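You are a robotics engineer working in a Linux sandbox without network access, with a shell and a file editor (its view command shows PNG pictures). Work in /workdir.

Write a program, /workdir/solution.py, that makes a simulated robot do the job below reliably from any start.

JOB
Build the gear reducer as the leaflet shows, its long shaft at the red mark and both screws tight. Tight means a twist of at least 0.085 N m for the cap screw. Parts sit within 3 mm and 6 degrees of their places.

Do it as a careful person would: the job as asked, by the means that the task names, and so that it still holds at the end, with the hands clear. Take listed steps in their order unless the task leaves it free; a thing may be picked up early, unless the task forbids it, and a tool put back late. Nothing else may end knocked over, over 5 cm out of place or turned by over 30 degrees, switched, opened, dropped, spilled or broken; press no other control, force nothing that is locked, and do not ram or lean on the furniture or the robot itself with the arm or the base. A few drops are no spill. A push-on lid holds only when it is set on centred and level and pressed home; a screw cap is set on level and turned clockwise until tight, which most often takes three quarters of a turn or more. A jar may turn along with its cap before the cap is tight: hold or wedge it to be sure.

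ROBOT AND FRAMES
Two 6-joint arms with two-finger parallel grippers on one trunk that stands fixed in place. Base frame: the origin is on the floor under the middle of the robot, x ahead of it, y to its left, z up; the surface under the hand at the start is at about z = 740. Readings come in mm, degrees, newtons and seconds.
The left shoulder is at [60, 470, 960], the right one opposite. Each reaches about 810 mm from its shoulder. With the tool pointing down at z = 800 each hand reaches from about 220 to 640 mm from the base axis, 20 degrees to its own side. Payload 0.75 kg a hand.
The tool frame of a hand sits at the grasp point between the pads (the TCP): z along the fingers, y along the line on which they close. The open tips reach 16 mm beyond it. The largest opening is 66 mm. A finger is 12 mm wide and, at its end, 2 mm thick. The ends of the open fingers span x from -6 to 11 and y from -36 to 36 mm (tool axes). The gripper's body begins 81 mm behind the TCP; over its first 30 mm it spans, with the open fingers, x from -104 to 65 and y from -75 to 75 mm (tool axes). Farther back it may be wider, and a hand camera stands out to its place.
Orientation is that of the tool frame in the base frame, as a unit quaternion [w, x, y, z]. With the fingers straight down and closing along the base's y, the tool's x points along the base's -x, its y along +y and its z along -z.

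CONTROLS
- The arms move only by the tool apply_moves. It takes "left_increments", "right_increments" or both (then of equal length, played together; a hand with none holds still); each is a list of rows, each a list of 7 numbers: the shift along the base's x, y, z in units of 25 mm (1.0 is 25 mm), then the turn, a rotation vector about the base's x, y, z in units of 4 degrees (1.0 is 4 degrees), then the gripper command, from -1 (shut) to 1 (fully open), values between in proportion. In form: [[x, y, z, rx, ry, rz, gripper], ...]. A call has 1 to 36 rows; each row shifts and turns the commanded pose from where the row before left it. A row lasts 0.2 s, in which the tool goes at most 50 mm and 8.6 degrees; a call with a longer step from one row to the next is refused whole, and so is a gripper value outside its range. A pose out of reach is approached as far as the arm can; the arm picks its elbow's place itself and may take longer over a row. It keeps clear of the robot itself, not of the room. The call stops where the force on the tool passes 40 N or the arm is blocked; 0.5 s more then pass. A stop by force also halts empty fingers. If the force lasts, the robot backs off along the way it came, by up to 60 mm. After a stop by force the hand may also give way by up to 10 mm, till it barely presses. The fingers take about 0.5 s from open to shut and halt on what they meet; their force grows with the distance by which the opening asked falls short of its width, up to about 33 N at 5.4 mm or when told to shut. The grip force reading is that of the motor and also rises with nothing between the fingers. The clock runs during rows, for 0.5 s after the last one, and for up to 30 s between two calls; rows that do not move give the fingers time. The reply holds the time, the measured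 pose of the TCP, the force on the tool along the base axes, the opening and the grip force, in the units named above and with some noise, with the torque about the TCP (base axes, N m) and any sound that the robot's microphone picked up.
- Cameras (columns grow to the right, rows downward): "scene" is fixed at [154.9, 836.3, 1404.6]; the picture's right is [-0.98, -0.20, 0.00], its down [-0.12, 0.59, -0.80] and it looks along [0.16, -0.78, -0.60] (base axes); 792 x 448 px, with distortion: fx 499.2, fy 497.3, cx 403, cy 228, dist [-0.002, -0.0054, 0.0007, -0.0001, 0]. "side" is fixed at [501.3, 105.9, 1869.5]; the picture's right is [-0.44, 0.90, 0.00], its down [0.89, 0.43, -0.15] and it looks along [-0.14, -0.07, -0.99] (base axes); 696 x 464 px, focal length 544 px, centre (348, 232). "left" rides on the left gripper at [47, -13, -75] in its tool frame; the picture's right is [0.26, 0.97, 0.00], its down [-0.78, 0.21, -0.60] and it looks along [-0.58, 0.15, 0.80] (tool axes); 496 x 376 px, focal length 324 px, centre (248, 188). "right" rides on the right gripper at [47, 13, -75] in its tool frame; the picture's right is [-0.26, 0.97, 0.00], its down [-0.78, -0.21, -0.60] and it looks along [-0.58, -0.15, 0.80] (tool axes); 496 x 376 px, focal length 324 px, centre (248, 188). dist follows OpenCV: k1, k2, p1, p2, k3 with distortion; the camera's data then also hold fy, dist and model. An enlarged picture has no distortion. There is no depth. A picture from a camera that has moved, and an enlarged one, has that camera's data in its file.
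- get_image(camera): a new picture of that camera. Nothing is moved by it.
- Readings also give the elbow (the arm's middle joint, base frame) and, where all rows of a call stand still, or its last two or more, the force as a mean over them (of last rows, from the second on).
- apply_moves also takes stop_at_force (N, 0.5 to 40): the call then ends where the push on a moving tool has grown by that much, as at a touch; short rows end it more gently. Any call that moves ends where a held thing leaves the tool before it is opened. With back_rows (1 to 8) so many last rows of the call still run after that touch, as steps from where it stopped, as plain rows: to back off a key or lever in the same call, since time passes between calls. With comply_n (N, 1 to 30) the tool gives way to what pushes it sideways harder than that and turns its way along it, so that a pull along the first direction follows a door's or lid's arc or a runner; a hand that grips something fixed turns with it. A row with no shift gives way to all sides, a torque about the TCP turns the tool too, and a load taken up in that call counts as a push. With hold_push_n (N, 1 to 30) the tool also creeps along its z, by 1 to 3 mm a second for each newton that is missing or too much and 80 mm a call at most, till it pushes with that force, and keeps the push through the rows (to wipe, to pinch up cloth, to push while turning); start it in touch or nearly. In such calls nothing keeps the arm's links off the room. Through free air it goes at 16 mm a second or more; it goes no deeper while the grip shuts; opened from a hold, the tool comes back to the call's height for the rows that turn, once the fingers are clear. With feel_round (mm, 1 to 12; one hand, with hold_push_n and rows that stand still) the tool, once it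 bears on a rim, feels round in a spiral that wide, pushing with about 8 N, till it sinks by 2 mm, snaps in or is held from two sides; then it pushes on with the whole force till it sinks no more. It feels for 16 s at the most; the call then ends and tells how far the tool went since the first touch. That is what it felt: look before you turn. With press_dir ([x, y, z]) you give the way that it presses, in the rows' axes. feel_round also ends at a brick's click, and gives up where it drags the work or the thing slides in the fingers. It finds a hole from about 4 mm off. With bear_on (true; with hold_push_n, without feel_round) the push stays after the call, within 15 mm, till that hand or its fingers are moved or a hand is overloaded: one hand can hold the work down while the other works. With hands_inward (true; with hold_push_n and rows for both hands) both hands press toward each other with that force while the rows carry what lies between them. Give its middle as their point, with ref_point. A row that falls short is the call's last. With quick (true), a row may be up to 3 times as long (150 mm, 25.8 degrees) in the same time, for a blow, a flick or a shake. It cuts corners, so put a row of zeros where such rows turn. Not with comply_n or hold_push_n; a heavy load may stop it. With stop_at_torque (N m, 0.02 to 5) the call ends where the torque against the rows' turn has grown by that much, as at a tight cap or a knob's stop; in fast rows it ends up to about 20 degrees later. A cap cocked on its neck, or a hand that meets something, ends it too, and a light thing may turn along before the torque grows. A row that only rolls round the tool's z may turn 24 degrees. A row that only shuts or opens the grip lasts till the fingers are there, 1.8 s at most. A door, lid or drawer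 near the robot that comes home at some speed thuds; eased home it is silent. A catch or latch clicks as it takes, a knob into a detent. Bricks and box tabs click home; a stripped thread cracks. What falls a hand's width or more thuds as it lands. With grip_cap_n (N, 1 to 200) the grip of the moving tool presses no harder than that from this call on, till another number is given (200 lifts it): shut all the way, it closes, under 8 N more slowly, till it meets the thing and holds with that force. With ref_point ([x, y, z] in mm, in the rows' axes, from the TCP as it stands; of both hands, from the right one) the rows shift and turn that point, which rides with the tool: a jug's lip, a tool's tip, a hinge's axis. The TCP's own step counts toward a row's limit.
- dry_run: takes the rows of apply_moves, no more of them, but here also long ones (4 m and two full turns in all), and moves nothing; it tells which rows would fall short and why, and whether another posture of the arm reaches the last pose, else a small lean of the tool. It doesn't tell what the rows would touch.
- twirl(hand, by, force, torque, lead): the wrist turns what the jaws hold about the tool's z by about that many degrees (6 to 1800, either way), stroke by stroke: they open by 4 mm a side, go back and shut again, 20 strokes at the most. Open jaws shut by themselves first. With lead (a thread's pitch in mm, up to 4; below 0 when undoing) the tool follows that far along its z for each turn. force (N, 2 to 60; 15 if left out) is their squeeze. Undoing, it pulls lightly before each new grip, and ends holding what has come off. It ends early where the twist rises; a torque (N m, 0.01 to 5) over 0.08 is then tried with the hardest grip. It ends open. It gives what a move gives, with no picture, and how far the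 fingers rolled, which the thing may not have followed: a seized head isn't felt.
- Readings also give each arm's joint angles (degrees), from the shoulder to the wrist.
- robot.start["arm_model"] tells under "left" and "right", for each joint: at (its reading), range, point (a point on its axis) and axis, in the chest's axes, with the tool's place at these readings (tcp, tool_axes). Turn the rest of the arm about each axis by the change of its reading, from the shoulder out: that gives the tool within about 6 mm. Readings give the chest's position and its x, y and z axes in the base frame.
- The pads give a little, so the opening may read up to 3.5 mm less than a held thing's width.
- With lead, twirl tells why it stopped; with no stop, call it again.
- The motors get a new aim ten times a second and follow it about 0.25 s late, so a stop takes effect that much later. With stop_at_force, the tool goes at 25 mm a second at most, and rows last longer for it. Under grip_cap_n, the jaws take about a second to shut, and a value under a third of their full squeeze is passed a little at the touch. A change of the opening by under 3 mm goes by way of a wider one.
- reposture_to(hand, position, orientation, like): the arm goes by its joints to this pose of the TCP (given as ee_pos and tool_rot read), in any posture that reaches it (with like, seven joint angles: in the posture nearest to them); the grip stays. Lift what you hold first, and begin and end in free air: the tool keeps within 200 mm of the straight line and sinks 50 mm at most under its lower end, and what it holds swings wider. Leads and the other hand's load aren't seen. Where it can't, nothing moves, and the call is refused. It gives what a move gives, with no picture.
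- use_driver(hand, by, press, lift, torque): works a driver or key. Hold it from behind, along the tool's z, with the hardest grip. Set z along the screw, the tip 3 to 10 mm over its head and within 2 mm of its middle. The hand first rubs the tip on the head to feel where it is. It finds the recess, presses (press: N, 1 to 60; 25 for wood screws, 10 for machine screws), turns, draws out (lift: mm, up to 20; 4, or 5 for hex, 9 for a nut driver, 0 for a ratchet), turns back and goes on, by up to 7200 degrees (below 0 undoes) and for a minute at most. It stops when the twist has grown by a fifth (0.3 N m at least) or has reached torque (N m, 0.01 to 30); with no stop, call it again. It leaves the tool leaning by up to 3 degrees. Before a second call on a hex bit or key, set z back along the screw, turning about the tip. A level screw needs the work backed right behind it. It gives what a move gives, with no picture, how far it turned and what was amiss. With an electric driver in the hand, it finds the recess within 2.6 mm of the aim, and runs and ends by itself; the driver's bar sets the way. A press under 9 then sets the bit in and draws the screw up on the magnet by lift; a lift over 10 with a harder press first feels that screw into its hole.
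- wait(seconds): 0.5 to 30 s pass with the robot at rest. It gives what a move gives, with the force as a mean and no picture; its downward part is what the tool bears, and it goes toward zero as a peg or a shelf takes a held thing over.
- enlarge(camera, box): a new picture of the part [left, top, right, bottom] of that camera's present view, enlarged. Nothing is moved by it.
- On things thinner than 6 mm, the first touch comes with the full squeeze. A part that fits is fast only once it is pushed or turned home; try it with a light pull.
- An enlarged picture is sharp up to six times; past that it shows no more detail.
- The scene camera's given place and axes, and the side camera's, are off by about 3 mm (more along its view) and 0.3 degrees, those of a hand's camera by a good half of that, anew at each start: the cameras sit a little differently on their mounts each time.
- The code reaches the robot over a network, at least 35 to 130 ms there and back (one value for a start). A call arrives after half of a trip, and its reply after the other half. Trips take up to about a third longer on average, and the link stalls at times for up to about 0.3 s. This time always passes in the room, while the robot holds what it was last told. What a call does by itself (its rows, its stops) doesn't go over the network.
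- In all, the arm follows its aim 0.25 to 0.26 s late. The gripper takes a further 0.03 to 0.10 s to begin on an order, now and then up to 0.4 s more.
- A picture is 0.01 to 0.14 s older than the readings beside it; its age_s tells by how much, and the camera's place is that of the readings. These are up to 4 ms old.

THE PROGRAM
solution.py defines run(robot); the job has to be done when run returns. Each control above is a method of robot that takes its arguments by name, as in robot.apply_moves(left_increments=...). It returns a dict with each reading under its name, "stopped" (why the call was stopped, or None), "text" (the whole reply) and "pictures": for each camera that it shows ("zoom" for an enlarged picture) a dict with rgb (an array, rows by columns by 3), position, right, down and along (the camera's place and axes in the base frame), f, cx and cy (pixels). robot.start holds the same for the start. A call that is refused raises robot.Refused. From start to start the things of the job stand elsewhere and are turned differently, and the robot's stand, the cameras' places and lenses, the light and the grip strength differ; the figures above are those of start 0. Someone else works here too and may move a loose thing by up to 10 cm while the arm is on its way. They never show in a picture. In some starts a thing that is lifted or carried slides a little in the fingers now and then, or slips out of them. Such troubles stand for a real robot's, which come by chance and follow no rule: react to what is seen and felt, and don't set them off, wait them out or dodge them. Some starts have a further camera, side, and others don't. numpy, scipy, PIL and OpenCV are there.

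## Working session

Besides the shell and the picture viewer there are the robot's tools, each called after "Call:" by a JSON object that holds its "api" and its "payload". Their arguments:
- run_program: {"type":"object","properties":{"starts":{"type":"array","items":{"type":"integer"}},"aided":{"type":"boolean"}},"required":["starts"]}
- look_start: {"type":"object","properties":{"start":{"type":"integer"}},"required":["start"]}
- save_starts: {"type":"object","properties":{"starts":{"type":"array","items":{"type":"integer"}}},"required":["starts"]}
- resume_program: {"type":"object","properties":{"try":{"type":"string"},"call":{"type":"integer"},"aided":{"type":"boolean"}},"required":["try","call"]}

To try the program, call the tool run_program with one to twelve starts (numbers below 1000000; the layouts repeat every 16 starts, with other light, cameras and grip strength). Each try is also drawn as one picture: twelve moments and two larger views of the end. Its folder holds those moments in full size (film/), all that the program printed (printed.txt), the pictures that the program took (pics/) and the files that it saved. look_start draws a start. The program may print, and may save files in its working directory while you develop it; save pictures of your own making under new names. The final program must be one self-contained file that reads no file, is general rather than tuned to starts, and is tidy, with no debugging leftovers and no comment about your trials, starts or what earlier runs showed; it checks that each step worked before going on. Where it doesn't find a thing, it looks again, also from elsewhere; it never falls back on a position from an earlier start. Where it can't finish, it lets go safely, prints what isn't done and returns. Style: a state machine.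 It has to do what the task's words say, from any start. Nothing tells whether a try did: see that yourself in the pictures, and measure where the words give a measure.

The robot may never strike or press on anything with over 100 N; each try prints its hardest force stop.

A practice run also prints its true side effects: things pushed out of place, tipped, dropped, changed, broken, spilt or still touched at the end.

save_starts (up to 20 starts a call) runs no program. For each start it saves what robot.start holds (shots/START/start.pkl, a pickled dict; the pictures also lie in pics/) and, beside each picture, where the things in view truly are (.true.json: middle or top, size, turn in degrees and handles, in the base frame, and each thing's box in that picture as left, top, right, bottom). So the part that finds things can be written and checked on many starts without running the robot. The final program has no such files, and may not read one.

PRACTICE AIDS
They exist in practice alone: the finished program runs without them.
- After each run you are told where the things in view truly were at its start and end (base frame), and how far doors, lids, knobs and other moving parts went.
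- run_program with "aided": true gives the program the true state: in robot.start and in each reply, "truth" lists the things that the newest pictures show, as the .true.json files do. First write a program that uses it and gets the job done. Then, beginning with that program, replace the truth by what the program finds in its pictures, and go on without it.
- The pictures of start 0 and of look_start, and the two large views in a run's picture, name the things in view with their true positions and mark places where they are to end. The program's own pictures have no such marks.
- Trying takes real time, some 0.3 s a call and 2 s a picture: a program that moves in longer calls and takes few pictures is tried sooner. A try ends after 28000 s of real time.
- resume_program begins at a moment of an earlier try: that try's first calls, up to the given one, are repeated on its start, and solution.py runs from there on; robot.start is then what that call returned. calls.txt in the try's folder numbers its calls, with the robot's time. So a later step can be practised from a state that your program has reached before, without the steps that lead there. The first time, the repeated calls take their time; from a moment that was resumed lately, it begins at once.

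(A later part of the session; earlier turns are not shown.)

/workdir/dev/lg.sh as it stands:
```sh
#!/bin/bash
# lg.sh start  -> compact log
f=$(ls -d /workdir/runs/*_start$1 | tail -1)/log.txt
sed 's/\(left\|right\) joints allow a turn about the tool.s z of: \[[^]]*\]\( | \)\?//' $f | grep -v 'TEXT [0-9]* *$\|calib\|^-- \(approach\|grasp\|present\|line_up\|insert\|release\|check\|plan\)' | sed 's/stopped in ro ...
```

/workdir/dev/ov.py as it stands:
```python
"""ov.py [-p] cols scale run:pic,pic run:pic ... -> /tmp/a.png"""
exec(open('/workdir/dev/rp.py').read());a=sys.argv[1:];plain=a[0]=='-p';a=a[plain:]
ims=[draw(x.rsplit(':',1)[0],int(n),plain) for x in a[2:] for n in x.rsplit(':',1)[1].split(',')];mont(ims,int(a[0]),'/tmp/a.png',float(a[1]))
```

View /tmp/a.png

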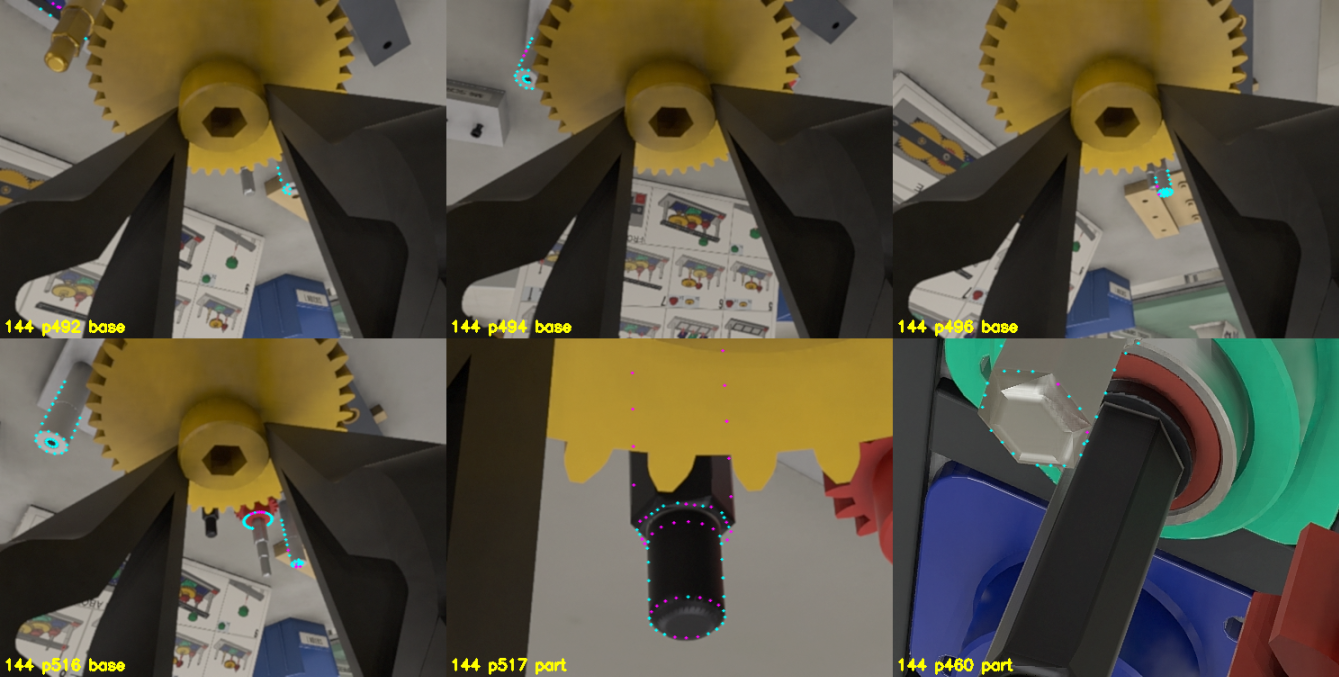

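```bash
cd /workdir; for s in 144 155 156; do dev/lg.sh $s | awk '/===== leg hand/{f=1} f' | grep -v 'identify\|base\|held\|part\|grasp\|inspect\|^--' | sed 's/^ *//' | cut -c1-150 | head -24; done; grep -h 'TEXT' runs/022_start1{44,45,57}/log.txt | sed 's/\(left\|right\) joints allow a turn about the tool.s z of: \[[^]]*\]\( | \)\?//' | grep -v 'TEXT [0-9]* *$\|torque grew' | cut -c1-200 | head; dev/lg.sh 145 | grep -n 'part screw' | head -14 | sed 's/.*part screw//; s/was.*\[p/[p/' | tr '\n' ';'
```

```text
===== leg hand wheel right 3.49 pitch 5.0 20.0 [535.1 -370.3 739.8] [275. 50.]
stood [0.1 -0.2 0.2 0. 1.3 1.8]
===== leg hand wheel left 0.45 pitch -5.0 260.0 [276.6 51.4 741. ] False
dip 0 16.0 [0. 0.] [0.1 -0. -0.1 -0.2 -0.3 18.1] [-0.4 -0.1 0.1 0.2 -0.5 18. ] [-1. 0.7 11.4]
swung 35.0 [-1.4 0.4 -0. -3.3 -0.9 13.5] None
down [-0.2 0.1 -0.3 -2.5 -1. 13.1] [-8.1 6.9 6.2]
down [0.3 0.3 -0.3 -1.6 -0.8 11.4] [-1. 0.7 10.2]
down [0.1 0.2 -0.3 -1.2 -0.7 10. ] [-0.9 1.4 10.3]
pushed [0.1 0.2 -0.3 -1.3 -0.8 9.5] [-0.7 1. 3.7]
down [-0.4 -0.3 -0.2 -0.2 -0.6 5. ] [1.5 -2.6 4.9]
down [-0.4 -0.3 -0.1 0.3 -0.7 2.7] [-3.7 3.8 10. ]
down [-0.4 -0.3 -0.1 0.4 -0.6 2.6] [-2.8 4.2 12.3]
inserted [3.9 -4.5 -0.1 0.9 0.2 1.6]
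seated 0.78 73 | 0.72 52 [-2.7 -0.3 0. 0.2 -0.5 1.9] | 0.75 54 [-4.4 0.3 -0. 0. -1. 1.8] [p949] [([399.0, 108.0, 859.0], -162.0, 0)]
===== leg hand wheel right 0.12 pitch 0.0 340.0 [468.1 -601.5 739.2] False
dip 0 16.0 [0. 0.] [0. -0. 0.1 0.2 -0.3 19.2] [0.4 -0.2 -0. 0.7 0.8 14.3] [1.1 1.4 1.8]
swung 35.0 [0.4 0.7 -0. -0.9 0.4 7.1] None
down [0.1 -0. -0.1 -0.4 0.3 0.2] [-3.1 -2.5 15.3]
inserted [0.6 -0.6 -0.1 -0.1 0.6 -0.2]
seated 0.42 38 | 0.79 57 [-0.8 -1. -0. 0.3 0.6 0.8] | 0.81 58 [-0.6 -1.4 0. 0.4 0.7 0.8] [p467] [([408.0, -79.0, 859.0], -19.0, 0)]
===== leg hand wheel right 0.15 pitch 0.0 0.0 [362. -487.5 739. ] False
dip 0 16.0 [0. 0.] [0.4 -0.4 -0. 1.6 1. 20.4] [0.4 -0.2 0. 0.4 1.7 13. ] [-1. -1.7 3.4]
down [0.7 -0.5 0. 1.5 2.4 12.1] [3.2 1.8 11.5]
down [0.8 -0.3 0.5 1.8 2.8 12.1] [3.9 4.3 6.6]
pushed [0.9 -0.4 0.5 1.5 3. 11.9] [4.3 3.6 6.1]
down [0.7 -0.4 0.3 0.4 2. 12.4] [2.5 2.7 3.5]
inserted [0.3 -0.5 0.3 0.4 1.9 12.5]
seated 0.97 38 | 0.17 12 [-0.4 0.4 -0. 0.6 0.4 1.3] | 0.81 58 [-0.8 -0.5 0. 1.6 -0. 13. ] [p589] [([439.0, -78.0, 871.0], 61.0, 3)]
seated 0.65 164 | 0.17 12 [0.5 0.7 -0. -0.5 -1.8 1. ] | 0.9 65 [0.4 0.8 0. 0.4 -2.4 12.4] [p591] [([439.0, -78.0, 871.0], 61.0, 3)]
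!!!! Setback("the hand wheel doesn't sit in its place")
===== leg hand wheel right 2.02 pitch 0.0 0.0 [441.7 -80.8 856.5] False
dip 0 16.0 [0. 0.] [0.2 0. 0. 0.2 1.3 19.7] [0.1 -0.3 0.2 0.7 -0.3 13. ] [-2.3 -2.2 0.5]
down [0.3 -0.2 0.1 0.4 1. 12. ] [-1.7 -2.7 10.2]
down [0.8 -0.5 0.1 1.4 1.6 11.3] [4.9 4.2 4.3]
pushed [1. -0.7 0.1 1.5 1.7 11.3] [3.1 3.1 7. ]
down [0.5 -0.8 0.3 1.5 1.9 12.2] [2.5 3.5 5.1]
inserted [-3.9 3.6 0.3 0.2 0.6 12.6]
seated 0.97 33 | 0.1 7 [-0.4 -0.3 0. 0.9 0.5 -0.6] | 0.47 34 [0.3 8.6 -0. -3.5 1.1 17.4] [p625] [([441.0, -76.0, 869.0], 78.0, 23)]
seated 0.64 163 | 0.12 9 [0.2 -0.6 -0. 1.3 -1. 0.1] | 0.29 21 [-3.8 4.9 0. -6.3 0.2 17.9] [p627] [([441.0, -76.0, 869.0], 78.0, 23)]
seated 0.79 104 | 0.11 8 [-0.2 -0.2 0. 0.9 0.2 1.1] | 0.31 22 [4.3 4.5 -0. -9.3 -0.7 21.6] [p629] [([441.0, -76.0, 869.0], 78.0, 23)]
seated 0.69 134 | 0.1 7 [0.1 -0.2 -0. 0.5 -2.3 0.5] | 0.26 19 [-1.9 2.1 -0. -3.8 -1.8 14.9] [p631] [([441.0, -76.0, 869.0], 78.0, 23)]
!!!! Setback("the hand wheel doesn't sit in its place")
===== leg hand wheel right 1.12 pitch 5.0 0.0 [441.3 -77.7 856.7] False
===== leg hand wheel right 1.47 pitch 10.0 0.0 [437.2 -80. 861.1] False
      TEXT 879 stopped in row 22 (right hand): the held thing left the tool; the commanded pose is now the measured one
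      TEXT 247 left hand out of reach, approached as far as the arm can: row 3 (row 3: joint 2 at its end (1 is at the shoulder); short by 3.0 mm and 0.0 degrees)
      TEXT 1103 stopped in row 12 (right hand): the held thing left the tool; the commanded pose is now the measured one
      TEXT 1264 stopped in row 10 (right hand): the held thing left the tool; the commanded pose is now the measured one
      TEXT 1272 stopped in row 7 (right hand): the held thing left the tool; the commanded pose is now the measured one
      TEXT 170 stopped in row 9 (left hand): the held thing left the tool; the commanded pose is now the measured one
      TEXT 452 stopped in row 19 (right hand): the held thing left the tool; the commanded pose is now the measured one
      TEXT 466 stopped in row 21 (right hand): the held thing left the tool; the commanded pose is now the measured one
 0.27 14 [-119.6 0.6 116. ] -159.8 [p1046]; 0.16 8 [-118.4 5.2 115.4] -159.8 [p1048]; 0.32 11 [-114.1 1.2 114.1] -159.8 [p1056]; 0.82 41 [-116.6 -0.5 115.4] -159.8 [p1068]; 0.78 39 [-116.4 -0.7 115.6] -159.8 [p1070]; 0.22 8 [-117.4 0.2 118.1] -159.8 [p1077]; 0.2 10 [-117.2 -3.8 116. ] -159.8 [p1083]; 0.94 46 [-116.1 -2.1 115.5] -159.8 [p1092]; 0.84 42 [-117. -1.2 115.2] -159.8 [p1094]; 0.28 10 [-119.1 1.2 119.9] -159.8 [p1099]; 0.37 17 [-114.3 -3.8 109.7] -159.8 [p1107]; 0.88 42 [-118. 1. 113.8] -159.8 [p1115]; 0.88 42 [-118.1 1.4 113.6] -159.8 [p1117]; 0.88 42 [-118.3 1.8 113.5] -159.8 [p1124];
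```

```bash
cd /workdir; export OMP_NUM_THREADS=1; python3 dev/ov.py 4 0.7 145:1043,1046,1070,1077,1094,1099,1107,1117 >/dev/null 2>&1; dev/lg.sh 145 | awk '/===== leg screw/{f=1} f' | grep -v 'identify\|^--\|part screw\|dip' | sed 's/^ *//' | cut -c1-140 | head -48 | grep -v 'grasp\|inspect'
```

```text
===== leg screw right 6.72 pitch 40.0 100.0 [695.1 -236.7 743.9] False
held 0.82 47 [1.2 1.5 0. -0.1 1.1 -0.1] 8.5 [p946]
base 0.59 123 [0.2 -0.3 0.4 5.3 -1.3 0.2] [p947]
part bridge bar 0.91 31 [-1.3 -0.6 102.3] -1.56 was [-1.3 0.4] -0.29 [p948]
held 0.77 44 [0.5 -0.1 0. 0.1 -2.1 1.2] 8.5 [p950]
base 0.0 0 [0. 0. -0. 0. 0. 0.] [p951]
held 0.86 49 [-3. -0.3 -0. -0.1 0.7 -0.5] 8.4 [p959]
held 0.72 41 [5.3 -0.8 0. 0. -1.6 1.2] 8.5 [p969]
down [0.2 -0.7 0. 1.3 1.1 11.1] [-3.9 -0.8 4.7]
down [0.2 -0.7 0. 1.5 1.3 10.2] [-3.4 -2.3 8.1]
held 0.85 34 [-11.8 -1.7 -0. -0. 1.2 -0.8] 8.5 [p975]
down [0.2 -0.7 0. 1. 1.6 7.9] [1.5 2.5 2.3]
down [0.4 -0.9 0.3 1.4 1.3 6.6] [-4. -2.6 8.1]
pushed [0.2 -0.7 0.3 0.9 1.1 5.9] [-4.8 -2.7 5.6]
held 0.69 24 [-4.2 -0.3 0. -0.1 -2.1 1.1] 8.5 [p979]
down [0.4 -1. 0.2 2. 3.1 2.1] [-8.8 -5.6 13. ]
held 0.35 9 [11.3 0.4 0.1 0.9 -5. 2.3] 8.5 [p981]
inserted [0.4 -1. 0.2 2. 3.1 2.1]
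seated 0.0 0 | 0.84 42 [-0.6 0.2 -0. -0.7 -2.1 0.9] | 0.84 42 [-0.8 0.9 0. -1.2 -2.5 1. ] [p985] []
===== leg screw right 13.99 pitch 40.0 80.0 [687.3 -269.8 743.9] [375. 125.]
held 0.83 48 [1.7 0.5 -0. -0.3 -0.9 1.1] 8.3 [p994]
held 0.83 48 [0.1 0. 0. -0. -0.1 0.1] 8.3 [p997]
stood [0.2 0.2 0.1 -0.4 1. 0.6]
===== leg screw left 0.7 pitch 10.0 320.0 [374. 126.1 739.9] False
held 0.71 30 [-0.8 -3.1 -0. -0.8 0.5 0.9] 8.8 [p1015]
base 0.7 78 [0.2 -0. -0.3 -0.4 1.8 0.5] [p1016]
part bridge bar 1.0 23 [0.5 -0. 102.1] 0.69 was [-1.3 -0.6] -1.56 [p1017]
held 0.74 31 [-0. 0. 0. -0. 0. 0.1] 8.8 [p1019]
base 0.53 8 [0.1 0. 0.3 -0.2 -1.6 -0.6] [p1020]
held 0.79 33 [-0. -0. 0. -0.1 0. 0.2] 8.8 [p1027]
down [-0.1 -0.2 0.1 0. 0.3 8.2] [2.5 -1.9 1.3]
down [-0.2 -0.2 0.1 -0.4 -0.1 2. ] [2. -1.6 8.7]
held 0.85 17 [3.4 2.4 0. -1. 0.5 0.9] 8.4 [p1037]
inserted [2.2 3.3 0.1 -3.9 1.6 3. ]
seated 0.0 0 | 0.87 40 [-0.4 0.7 0. 0. -0.8 -0.4] | 0.87 40 [-1.3 1. 0. 0. -1.5 -0.9] [p1041] []
===== strokes right 30.0 96.98 -23.02
base 0.79 178 [0.6 -0. 0.3 1.6 0.5 0.1] [p1044]
stroke 120.16 120.16 8.6 [-12.1 -11.8 -0.2] [0.05, 0.08, 0.02] None
!!!! Setback("the screw's head wasn't caught")
===== strokes right 40.0 102.01 -27.99
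base 0.28 76 [0.1 -0.4 -0.3 16.4 -10.7 1.6] [p1064]
```

View /tmp/a.png

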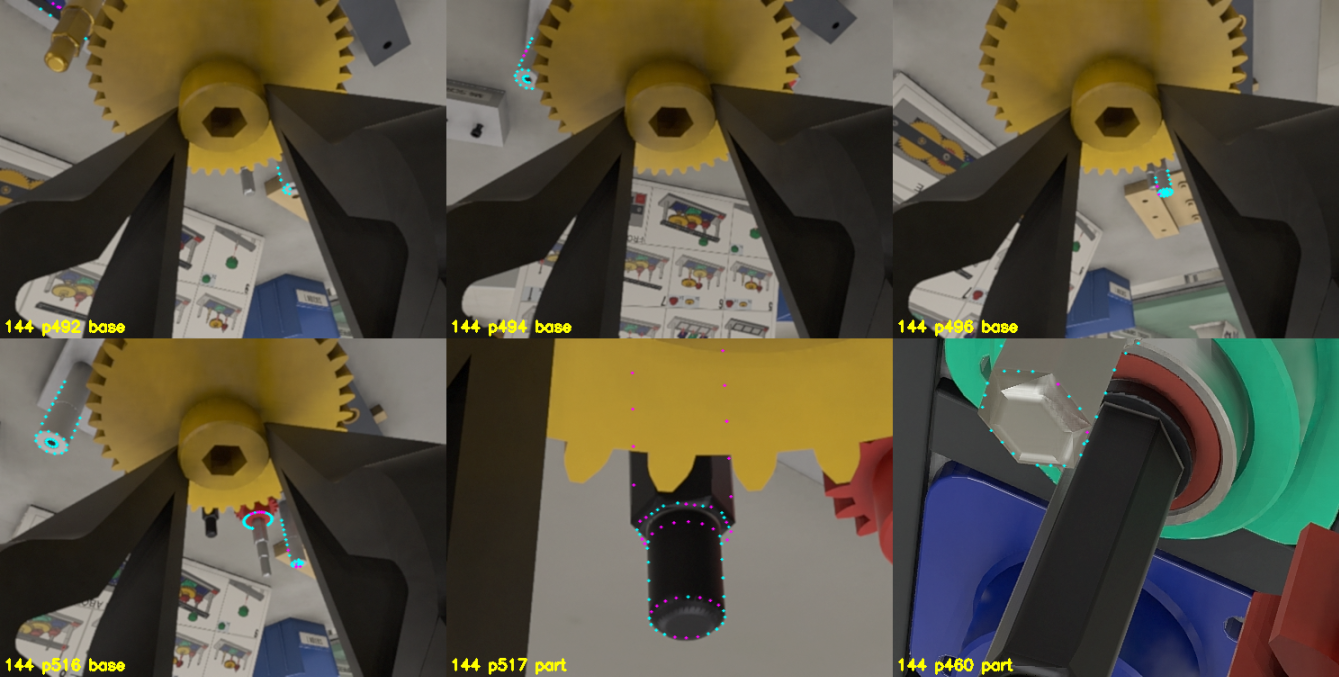

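```bash
cd /workdir; export OMP_NUM_THREADS=1; python3 dev/ov.py 4 0.65 145:975,1046,1070,1077,1094,1099,1107,1117 2>&1 | tail -2; dev/lg.sh 145 | awk '/===== strokes/{f=1} f' | grep 'base\|stroke ' | sed 's/^ *//; s/ None//' | cut -c1-90 | head -36 | paste - - 
```

```text
base 0.79 178 [0.6 -0. 0.3 1.6 0.5 0.1] [p1044]	stroke 120.16 120.16 8.6 [-12.1 -11.8 -0.2] [0.05, 0.08, 0.02]
base 0.28 76 [0.1 -0.4 -0.3 16.4 -10.7 1.6] [p1064]	base 0.74 170 [0. 0. -0.4 -5.2 -0.1 0.2] [p1066]
stroke 130.83 130.83 7.4 [-2.2 -4.5 0. ] [0.09, 0.05, 0.06]	stroke 260.79 129.96 7.6 [-7.7 -10.4 0. ] [-0.03, -0.01, 0.05]
base 0.31 90 [-0.7 0.9 0.3 54.1 -19.5 -0.2] [p1088]	base 0.7 194 [0. -0. 0.3 -3.7 -1.1 0.1] [p1090]
stroke 129.89 129.89 8.3 [-7.8 -9.3 -0.8] [-0.01, 0.06, 0.06]	stroke 258.62 128.73 0.2 [3. 6.4 0.2] [-0.01, 0.06, -0.05] the held thing left the tool
base 0.36 79 [0. -0.2 -0.4 99.8 -18. 0.4] [p1111]	base 0.7 195 [-0.1 -0.1 -1.1 -5.2 1.6 -0. ] [p1113]
stroke 115.07 115.07 8.5 [-6.3 -6.4 0.5] [0.13, 0.01, 0.02]	stroke 230.14 115.07 7.9 [-5.1 -4.2 2.3] [-0.03, 0.05, 0.05]
stroke 345.33 115.19 7.7 [-6.3 -6.3 1.3] [0.1, -0.02, 0.05]	stroke 460.63 115.3 7.5 [-7.5 -6. 2.2] [0.11, 0.03, 0.02]
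stroke 576.04 115.41 8.3 [-3.3 -2.3 0.7] [0.03, 0.02, 0.03]	stroke 691.46 115.42 7.7 [-8.6 -6.2 5.3] [0.03, 0.08, 0.04]
stroke 807.01 115.55 7.6 [-5.9 -5.8 2.1] [0.07, -0.07, 0.05]	stroke 922.05 115.05 7.7 [-7.2 -6.6 1.2] [0.08, -0.01, 0.03]
stroke 1037.23 115.18 7.8 [-6.9 -6.2 1.8] [0.04, -0.01, 0.03]	stroke 1152.41 115.18 7.7 [-6. -7.5 1.8] [0.07, -0.03, 0.03]
stroke 1267.67 115.26 8.4 [-4.9 -4.9 -0.4] [0.13, 0.0, 0.03]	stroke 1382.67 115.0 8.3 [-4.6 -6.3 0.3] [0.06, -0.06, 0.03]
stroke 1497.91 115.24 8.4 [-5.2 -5. 0.1] [0.1, -0.1, 0.05]	stroke 1613.08 115.16 8.5 [-5.9 -6. 0.6] [0.11, -0.07, 0.1]
stroke 1727.97 114.9 8.2 [-3.3 -5.9 0.7] [-0.08, -0.04, 0.06]	stroke 1803.69 75.71 8.0 [-0.9 -0.5 5.1] [-0.15, 0.1, 0.02] the torque grew by the amount 
stroke 1918.94 115.25 8.6 [-4.6 -3.5 -0.6] [0.09, -0.03, -0.02]	stroke 2034.18 115.25 8.5 [-5.4 -4.7 -0.3] [0.06, -0.01, -0.01]
stroke 2149.15 114.97 8.9 [-3.4 -5.1 1.4] [0.06, -0.14, 0.04]	stroke 2264.13 114.98 8.6 [-4.8 -5.2 1.3] [0.09, -0.01, -0.03]
stroke 2379.25 115.12 8.3 [-4.8 -4.8 1.2] [0.05, -0.01, 0.08]	stroke 2494.48 115.23 8.6 [-4.1 -4.8 1. ] [0.05, -0.02, -0.01]
stroke 2609.6 115.12 8.7 [-5.2 -6.8 0.8] [0.1, -0.05, 0.03]	stroke 2724.58 114.99 8.2 [-3.8 -3.4 1.2] [0.1, -0.06, 0.07]
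```

View /tmp/a.png

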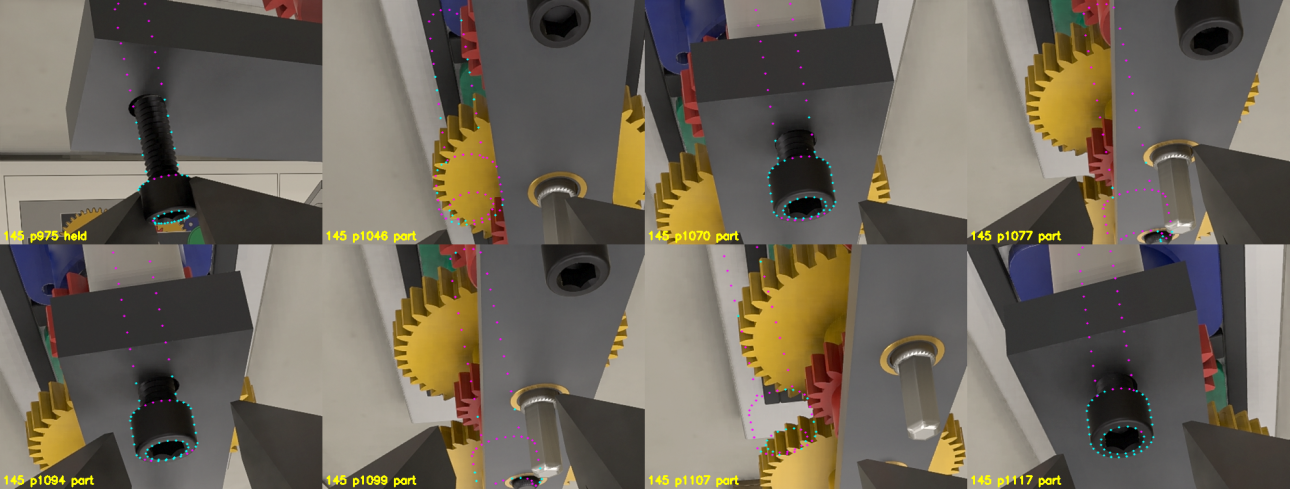

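```bash
cd /workdir; ls; ls src dev; wc -l src/*; cat dev/mk.sh; cat dev/t_full.py
```

```text
__pycache__
dev
pics
runs
shots
solution.py
src
start0
dev:
__pycache__
basefit.py
det.pkl
explore.py
fit.py
kin.py
lg.sh
lib.py
mk.sh
mont.py
ov.py
planall.py
rp.py
shape.py
src_ctx4
src_ctx6
src_ctx7
stub.py
sv.py
t_body.py
t_full.py
t_side.py
t_steps.py
test_calib.py
test_geom.py
test_hand.py
test_rest.py
test_skill.py
test_x1.py

src:
10_geometry.py
15_dev.py
20_arm.py
30_edges.py
40_shapes.py
50_bench.py
55_finding.py
60_plan.py
70_fitting.py
80_job.py
   162 src/10_geometry.py
    42 src/15_dev.py
   192 src/20_arm.py
   239 src/30_edges.py
   293 src/40_shapes.py
   169 src/50_bench.py
   279 src/55_finding.py
   257 src/60_plan.py
   125 src/70_fitting.py
   382 src/80_job.py
  2140 total
#!/bin/bash
# usage: dev/mk.sh test_file [max src number]   -> solution.py = src + test
cd /workdir; python3 - "$@" <<'P'
import sys,glob
parts=[open(f).read() for f in sorted(glob.glob('src/*.py'))]
if len(sys.argv)>1: parts+=[open(f).read() for f in sys.argv[1:]]
open('solution.py','w').write(''.join(parts))
P
python3 -m py_compile solution.py

def dev_setup(job, n):
    plan, first = job.plan, [True]
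    def wrapped():
        if first and n % 16 in (10, 11, 12, 13):
            job.steps = [job.steps[k] for k in (0, 3, 6, 13, 14, 15, 16, 17, 18)]
        first.clear()
        if job.robot.t > 2400: return job.finish
        return plan()
    wrapped.__name__ = "plan"; job.plan = wrapped
    recover = job.recover
    def limited():
        if job.robot.t > 2400 or job.setbacks > 6: return job.give_up
        return recover()
    limited.__name__ = "recover"; job.recover = limited
```

```bash
cd /workdir; cat src/10_geometry.py src/15_dev.py src/20_arm.py
```

```text
from collections import Counter
from functools import cached_property, lru_cache
from itertools import chain

import cv2
import numpy as np
from scipy.optimize import least_squares
from scipy.spatial import ConvexHull
from scipy.spatial.transform import Rotation

inv = np.linalg.inv
norm = np.linalg.norm


class Setback(Exception):
    """A step did not work out; the state machine decides what to do about it."""


class Lost(Setback):
    """A thing isn't where it was taken to be."""

    def __init__(self, shape, point, why):
        super().__init__("the %s %s" % (shape.name, why))
        self.point = point


class Jam(Setback):
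    """A held thing didn't go into its place."""


# ---------------------------------------------------------------- geometry (mm, degrees, 4 x 4 poses)

def pose(R=None, p=(0, 0, 0)):
    R = np.eye(3) if R is None else np.asarray(R)
    T = np.zeros(np.broadcast_shapes(R.shape[:-2], np.shape(p)[:-1]) + (4, 4))
    T[..., :3, :3], T[..., :3, 3], T[..., 3, 3] = R, p, 1
    return T


def rot(axis, degrees):
    """Rotation matrices about x (0), y (1) or z (2)."""
    a = np.radians(degrees)
    i, j = (axis + 1) % 3, (axis + 2) % 3
    R = np.zeros(np.shape(a) + (3, 3))
    R[..., axis, axis] = 1
    R[..., i, i] = R[..., j, j] = np.cos(a)
    R[..., j, i], R[..., i, j] = np.sin(a), -np.sin(a)
    return R


def shift(x=0.0, y=0.0, z=0.0):
    return pose(p=np.stack(np.broadcast_arrays(x, y, z), -1))


def spin(degrees):
    return pose(rot(2, degrees))


def upright(p, yaw=0.0):
    return pose(rot(2, yaw), p)


def from_twist(x):
    return pose(Rotation.from_rotvec(x[:3], degrees=True).as_matrix(), x[3:6])


def turn_of(R):
    return Rotation.from_matrix(R[..., :3, :3]).as_rotvec(degrees=True)


def to_twist(T):
    return np.concatenate([turn_of(T), T[..., :3, 3]], -1)


def carry(T, points):
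    return np.asarray(points, float) @ np.swapaxes(T[..., :3, :3], -1, -2) + T[..., None, :3, 3]


def yaw_of(T):
    return np.degrees(np.arctan2(T[..., 1, 0] - T[..., 0, 1], T[..., 0, 0] + T[..., 1, 1]))


def tilt_of(T):
    return np.degrees(np.arccos(np.clip(T[..., 2, 2], -1, 1)))


def wrap(angle, period=360.0):
    return (angle + period / 2) % period - period / 2


def unit(degrees):
    a = np.radians(degrees)
    return np.stack([np.cos(a), np.sin(a)], -1)


def grid(*axes):
    return [axis.ravel() for axis in np.meshgrid(*axes, indexing="ij")]


def within(points, low, high):
    """The indices of the points that lie in the box."""
    found = np.flatnonzero(points[:, 2] < high[2])
    return found[((points[found] > low) & (points[found] < high)).all(1)]


def about(point, T):
    """The motion T carried out about the point."""
    return pose(p=point) @ T @ pose(p=-np.asarray(point))


def between(A, B, share):
    """The pose that lies this share of the way from A to B."""
    R = Rotation.from_rotvec(turn_of(B @ inv(A)) * share, degrees=True).as_matrix()
    return pose(R @ A[:3, :3], A[:3, 3] + (B[:3, 3] - A[:3, 3]) * share)


class Solid:
    """A convex body, kept as its corners and its bounding planes."""

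    def __init__(self, corners):
        self.corners = np.asarray(corners, float)
        self.planes = np.unique(ConvexHull(self.corners).equations.round(5), axis=0)
        self.spine = np.linspace(*([*self.corners.mean(0)[:2], z] for z in np.sort(self.corners[:, 2])[[0, -1]]), 3)

    def depth(self, points):
        """About the distance of the points from the body; negative inside."""
        return (points @ self.planes[:, :3].T + self.planes[:, 3]).max(-1)

    def hides(self, points, eye, margin):
        """Which points the body, grown by the margin, hides from the eye."""
        start = points @ self.planes[:, :3].T + self.planes[:, 3] - margin
        slope = (eye - points) @ self.planes[:, :3].T
        slope[np.abs(slope) < 1e-9] = 1e-9
        t = -start / slope
        enter = np.where(slope < 0, t, 0).max(1)
        leave = np.where(slope > 0, t, 1).min(1)
        return enter < leave


def prism(outline, z0, z1):
    return Solid([[x, y, z] for x, y in outline for z in (z0, z1)])


def cylinder(radius, z0, z1, x=0.0, y=0.0):
    return prism(polygon(radius, 16) + [x, y], z0, z1)


def rectangle(x0, x1, y0, y1):
    return np.array([[x0, y0], [x1, y0], [x1, y1], [x0, y1]], float)


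def rounded(half_x, half_y, radius):
    corners = rectangle(radius - half_x, half_x - radius, radius - half_y, half_y - radius)
    return np.vstack([corner + radius * unit(180 + 90 * k + np.linspace(0, 90, 4)) for k, corner in enumerate(corners)])


def polygon(radius, count=24):
    return radius * unit(np.arange(count) * 360 / count)


def block(x0, x1, y0, y1, z0, z1):
    return prism(rectangle(x0, x1, y0, y1), z0, z1)
#devblock
import pickle, time, os, traceback, re
np.set_printoptions(suppress=True, precision=1, linewidth=250)
MOVES = []; SNAPS = {}; LOG = []; ROBOT = []
def say(*a):
    if not LOG: LOG.append(open("log.txt", "w"))
    text = " ".join(str(round(float(x), 2) if isinstance(x, (float, np.floating)) else x) for x in a)
    LOG[0].write(re.sub(r"\[ +", "[", re.sub(r"(?<=\S)  +", " ", text)) + "\n"); LOG[0].flush()
def show(tag, v, *items):
    n = ROBOT[0].calls + 1
    SNAPS[n].setdefault("shown", []).append((tag, [(getattr(m, "name", ""), isinstance(m, Assembly), T) for m, T, _ in items]))
    return "[p%d]" % n
def snapshot(bench, arm):
    r = ROBOT[0]
    SNAPS[r.calls + 1] = dict(side=arm.side, errors=arm.errors.copy(), mount=arm.mount, opening=arm.opening(), load=arm.load and arm.load.name, in_hand=None if arm.in_hand is None else arm.in_hand.copy(), table=bench.table,
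        base=bench.reducer.pose.copy(), things=[(t.shape.name, t.pose.copy()) for t in bench.things], seated=[(t.shape.name, t.pose.copy()) for t in bench.reducer.shape.things], truth=r.last.get("truth"))
def truth_near(bench, thing):
    T = ROBOT[0].last.get("truth") or []; T = T["things"] if isinstance(T, dict) else T
    return [(t["centre"], t["yaw"], t["tilt"]) for t in T if t["name"].split()[-1] == thing.shape.name.split()[-1] and norm(np.array(t["centre"][:2]) - thing.pose[:2, 3]) < 35]
class Counted:
    def __init__(self, robot):
        self._robot, self.start, self.Refused, self.calls, self.last, self.t, self.stops = robot, robot.start, robot.Refused, 0, robot.start, 0, ""
        ROBOT[:] = [self]
    def __getattr__(self, name):
        def call(**k):
            self.calls += 1
            self.last = r = getattr(self._robot, name)(**k)
            self.t = r.get("t", self.t)
            if name == "apply_moves":
                extra = [l for l in r["text"].split("\n") if not re.match(r"(t|left_.*|right_.*|chest .*|truth):|.* joints allow a turn", l) and l != self.stops]
                for l in extra:
                    if l.startswith("stops so far"): self.stops = l
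                if extra: say("      TEXT", self.calls, " | ".join(extra)[:260])
            return r
        return call
def dev_run(job):
    n = int(os.getcwd().split("start")[-1])
    if "dev_setup" in globals(): dev_setup(job, n)
    try: job.run()
    except Exception: say(traceback.format_exc()); print(traceback.format_exc()[-400:])
    finally: pickle.dump(dict(moves=MOVES, snaps=SNAPS), open("log.pkl", "wb"))
#enddev


# ---------------------------------------------------------------- the arms

MAX_OPENING = 66.0
JOINT_LEVER = np.array([9.0, 9.0, 6.0, 3.5, 3.5, 1.0])  # mm at the tool for a degree at the joint


class Arm:
    """One arm: kinematics, calibration and motion. Poses are true poses unless they are called read."""

    def __init__(self, robot, side):
        self.robot, self.side = robot, side
        start = robot.start
        model = start["arm_model"][side]
        points = np.array(model["point"]) + start["chest position"]
        tool = pose(Rotation.from_matrix(np.transpose(model["tool_axes"])).as_matrix(),
                    np.add(model["tcp"], start["chest position"]))
        self.shoulder = points[1]
        self.upper, self.fore = norm(points[3] - points[1]), norm(points[5] - points[3])
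        self.hand = norm(tool[:3, 3] - points[5])
        ahead, _, up = rot(2, -self.bearing(points[5])) @ (points[3] - points[1])
        self.bend = np.degrees(np.arctan2(ahead, up)) - model["at"][1]
        self.reply = start
        self.mount = inv(self.read()) @ camera_pose(start["pictures"][side])
        self.errors = np.zeros(18)  # of the joints' zeros, the camera's seat and the arm's own seat
        self.command = self.hanging_command()
        self.grip = MAX_OPENING
        self.load, self.in_hand = None, None  # the shape that it holds, and its pose in the tool frame

    def forward(self, q):
        q = np.asarray(q, float)
        waist = rot(2, q[..., 0])
        fore = waist @ rot(1, q[..., 1] + q[..., 2])
        R = fore @ rot(2, q[..., 3]) @ rot(1, q[..., 4]) @ rot(2, q[..., 5])
        upper = (waist @ rot(1, q[..., 1] + self.bend))[..., 2]
        return pose(R, self.shoulder + self.upper * upper + self.fore * fore[..., 2] + self.hand * R[..., 2])

    def inverse(self, T):
        """Joint angles, elbow up; a pose that is too far gives the stretched arm."""
        wrist = T[..., :3, 3] - self.hand * T[..., :3, 2] - self.shoulder
        reach = np.minimum(norm(wrist, axis=-1), self.upper + self.fore - 1e-6)
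        waist = np.degrees(np.arctan2(wrist[..., 1], wrist[..., 0]))
        line = np.degrees(np.arctan2(norm(wrist[..., :2], axis=-1), wrist[..., 2]))
        rise, fall = (np.degrees(np.arccos(np.clip((a * a + reach ** 2 - b * b) / (2 * a * reach), -1, 1)))
                      for a, b in ((self.upper, self.fore), (self.fore, self.upper)))
        W = np.swapaxes(rot(2, waist) @ rot(1, line + fall), -1, -2) @ T[..., :3, :3]
        return np.stack([waist, line - rise - self.bend, rise + fall + self.bend,
                         np.degrees(np.arctan2(W[..., 1, 2], W[..., 0, 2])), tilt_of(W),
                         np.degrees(np.arctan2(W[..., 2, 1], -W[..., 2, 0]))], -1)

    def stand(self):
        return pose(p=self.shoulder) @ from_twist(self.errors[12:]) @ pose(p=-self.shoulder)

    def at(self, q):
        """The tool's true pose at these joint readings."""
        return self.stand() @ self.forward(q + self.errors[:6])

    def joints(self, T):
        """The joint readings at which the tool truly has this pose."""
        return self.inverse(inv(self.stand()) @ T) - self.errors[:6]

    def ease(self, T):
        """Degrees to spare at the tightest joint; negative out of reach."""
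        q = self.joints(T)
        low, high = [-120, -60, 22, -80, 12, -172], [120, 67, 150, 80, 123, 172]
        return np.minimum(q - low, high - q).min(-1)

    def bearing(self, points):
        """The direction in which points lie from the shoulder."""
        return np.degrees(np.arctan2(points[..., 1] - self.shoulder[1], points[..., 0] - self.shoulder[0]))

    def read(self):
        w, x, y, z = self.reply[self.side + "_tool_rot"]
        return pose(Rotation.from_quat([x, y, z, w]).as_matrix(), self.reply[self.side + "_ee_pos"])

    def tool(self):
        return self.at(self.inverse(self.read()))

    def lens(self):
        """The camera's pose in the tool frame."""
        return self.mount @ from_twist(self.errors[6:12])

    def opening(self):
        return self.reply[self.side + "_opening"]

    def force(self): return np.array(self.reply[self.side + "_wrist_force"])  #dev
    def held(self):
        """The load where it is now."""
        return Thing(self.load, self.tool() @ self.in_hand)

    def slack(self, q):
        """How far each joint's command has to lead it against gravity, and how much more against friction."""
        upper, fore = (np.sin(np.radians(angle)) for angle in (q[..., 1] + self.bend, q[..., 1] + q[..., 2]))
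        hand = (rot(2, -q[..., 0]) @ self.forward(q)[..., :3, :3])[..., 2]
        elbow = 0.42 * fore + 0.1 * hand[..., 0]
        shoulder = np.abs(0.66 * upper + elbow)
        none = np.zeros_like(elbow)
        return (np.stack([none, -1.35 * shoulder, -1.05 * elbow, none, none, none], -1),
                np.stack([none, 0.65 * shoulder, none, none, none, none], -1) + [0.12, 0.22, 0.38, 0.16, 0.2, 0.15])

    def hanging_command(self):
        """A commanded pose, which the robot doesn't tell, at which the arm would hang as it does."""
        q = self.inverse(self.read())
        return self.forward(q + self.slack(q)[0])

    def send(self, commands, **options):
        """Plays read poses as rows; returns why the robot stopped, or None."""
        stopped = None
        for first in range(0, len(commands), 36):
            rows, before = [], self.command
            for T in commands[first:first + 36]:
                step = np.r_[(T[:3, 3] - before[:3, 3]) / 25, turn_of(T @ inv(before)) / 4]
                rows.append(step.tolist() + [2 * self.grip / MAX_OPENING - 1])
                before = T
            self.reply = self.robot.apply_moves(**{self.side + "_increments": rows}, **options)
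            stopped = self.reply["stopped"]
            self.command = self.read() if stopped else before
            if stopped:
                break
        if self.load and self.opening() < 0.6 * self.load.width - 2:
            shape, self.load = self.load, None
            raise Lost(shape, self.tool()[:3, 3], "slipped from the fingers")
        return stopped

    def follow(self, path, speed=40.0, turn=7.0, free=True, **options):
        """Moves along joint readings (rows of six), starting and ending gently, and allows for sag and friction."""
        here = self.inverse(self.read())
        path = np.vstack([here, path])
        sag, friction = self.slack(path)
        aims, heading = [self.inverse(self.command)], np.zeros(6)
        for k in range(1, len(path)):
            step = path[k] - path[k - 1]
            heading = np.where(np.abs(step) * JOINT_LEVER > 0.2, np.sign(step), heading)
            aims.append(path[k] + sag[k] + friction[k] * heading)
        fine = np.vstack([np.linspace(a, b, 12, endpoint=False) for a, b in zip(aims, aims[1:])] + [aims[-1]])
        poses = self.forward(fine)
        rows = np.maximum(norm(np.diff(poses[:, :3, 3], axis=0), axis=1) / speed,
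                          norm(turn_of(poses[1:] @ inv(poses[:-1])), axis=1) / turn)
        progress = np.r_[0, np.cumsum(rows + 1e-6)]
        count = max(int(progress[-1]), 1)
        while True:
            count += 1
            pace = np.minimum(np.minimum(np.arange(1, count + 1) * 0.35, np.arange(count, 0, -1) * 0.25), 1)
            if pace.sum() >= progress[-1]:
                break
        marks = np.cumsum(pace) / pace.sum() * progress[-1]
        stopped = self.send(self.forward(np.stack([np.interp(marks, progress, column) for column in fine.T], 1)), **options)
        there = self.inverse(self.read())
        MOVES.append((self.side, here, path, aims[-1], there, speed, self.load and self.load.name, self.force(), self.reply[self.side + "_moment"], free))  #dev
        if free and not stopped:
            lag = aims[-1] - there - sag[-1]
            expected = np.where((there - path[-2]) * heading > 0.05, friction[-1] * heading,
                                np.clip(lag, -friction[-1], friction[-1]))
            self.command = self.forward(aims[-1] + 0.6 * (expected - lag))
        return stopped

    def line(self, T, speed=20.0, **options):
        """Moves straight to the pose."""
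        here = self.tool()
        count = 1 + int(max(norm(T[:3, 3] - here[:3, 3]) / 15, norm(turn_of(T @ inv(here))) / 10))
        return self.follow(self.joints(np.array([between(here, T, (k + 1) / count) for k in range(count)])),
                           speed, **options)

    def lift(self, height, speed=10.0, **options):
        """Moves straight up, as far as the arm's reach allows."""
        tools = shift(z=np.linspace(0, height, 9)) @ self.tool()
        ease = self.ease(tools)
        return self.line(tools[ease > min(ease[0], 0) - 4][-1], speed, **options)

    def settle(self, T, tolerance=1.0, speed=20.0):
        """Moves to the pose and makes up for what the soft joints leave over."""
        for attempt in range(4):
            miss = to_twist(inv(T) @ self.tool())
            if norm(miss[3:]) < tolerance and norm(miss[:3]) < max(tolerance, 0.8):
                return
            if (attempt and norm(miss[3:]) > 12 - 2 * attempt) or (attempt < 3 and self.line(T, speed)):
                raise Setback("the %s hand met something on its way" % self.side)

    def press(self, motions, force):
        """Bears down with the force while the tool makes these motions, given in the base frame."""
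        if not self.send([motion @ self.command for motion in motions], hold_push_n=force, press_dir=[0, 0, -1]):
            self.command[2, 3] = self.hanging_command()[2, 3] - 7

    def set_grip(self, opening, **options):
        self.grip = float(np.clip(opening, 0, MAX_OPENING))
        return self.send([self.command] * 2, **options)


def camera_pose(picture):
    axes = np.transpose([picture["right"], picture["down"], picture["along"]])
    return pose(Rotation.from_matrix(axes).as_matrix(), picture["position"])
```

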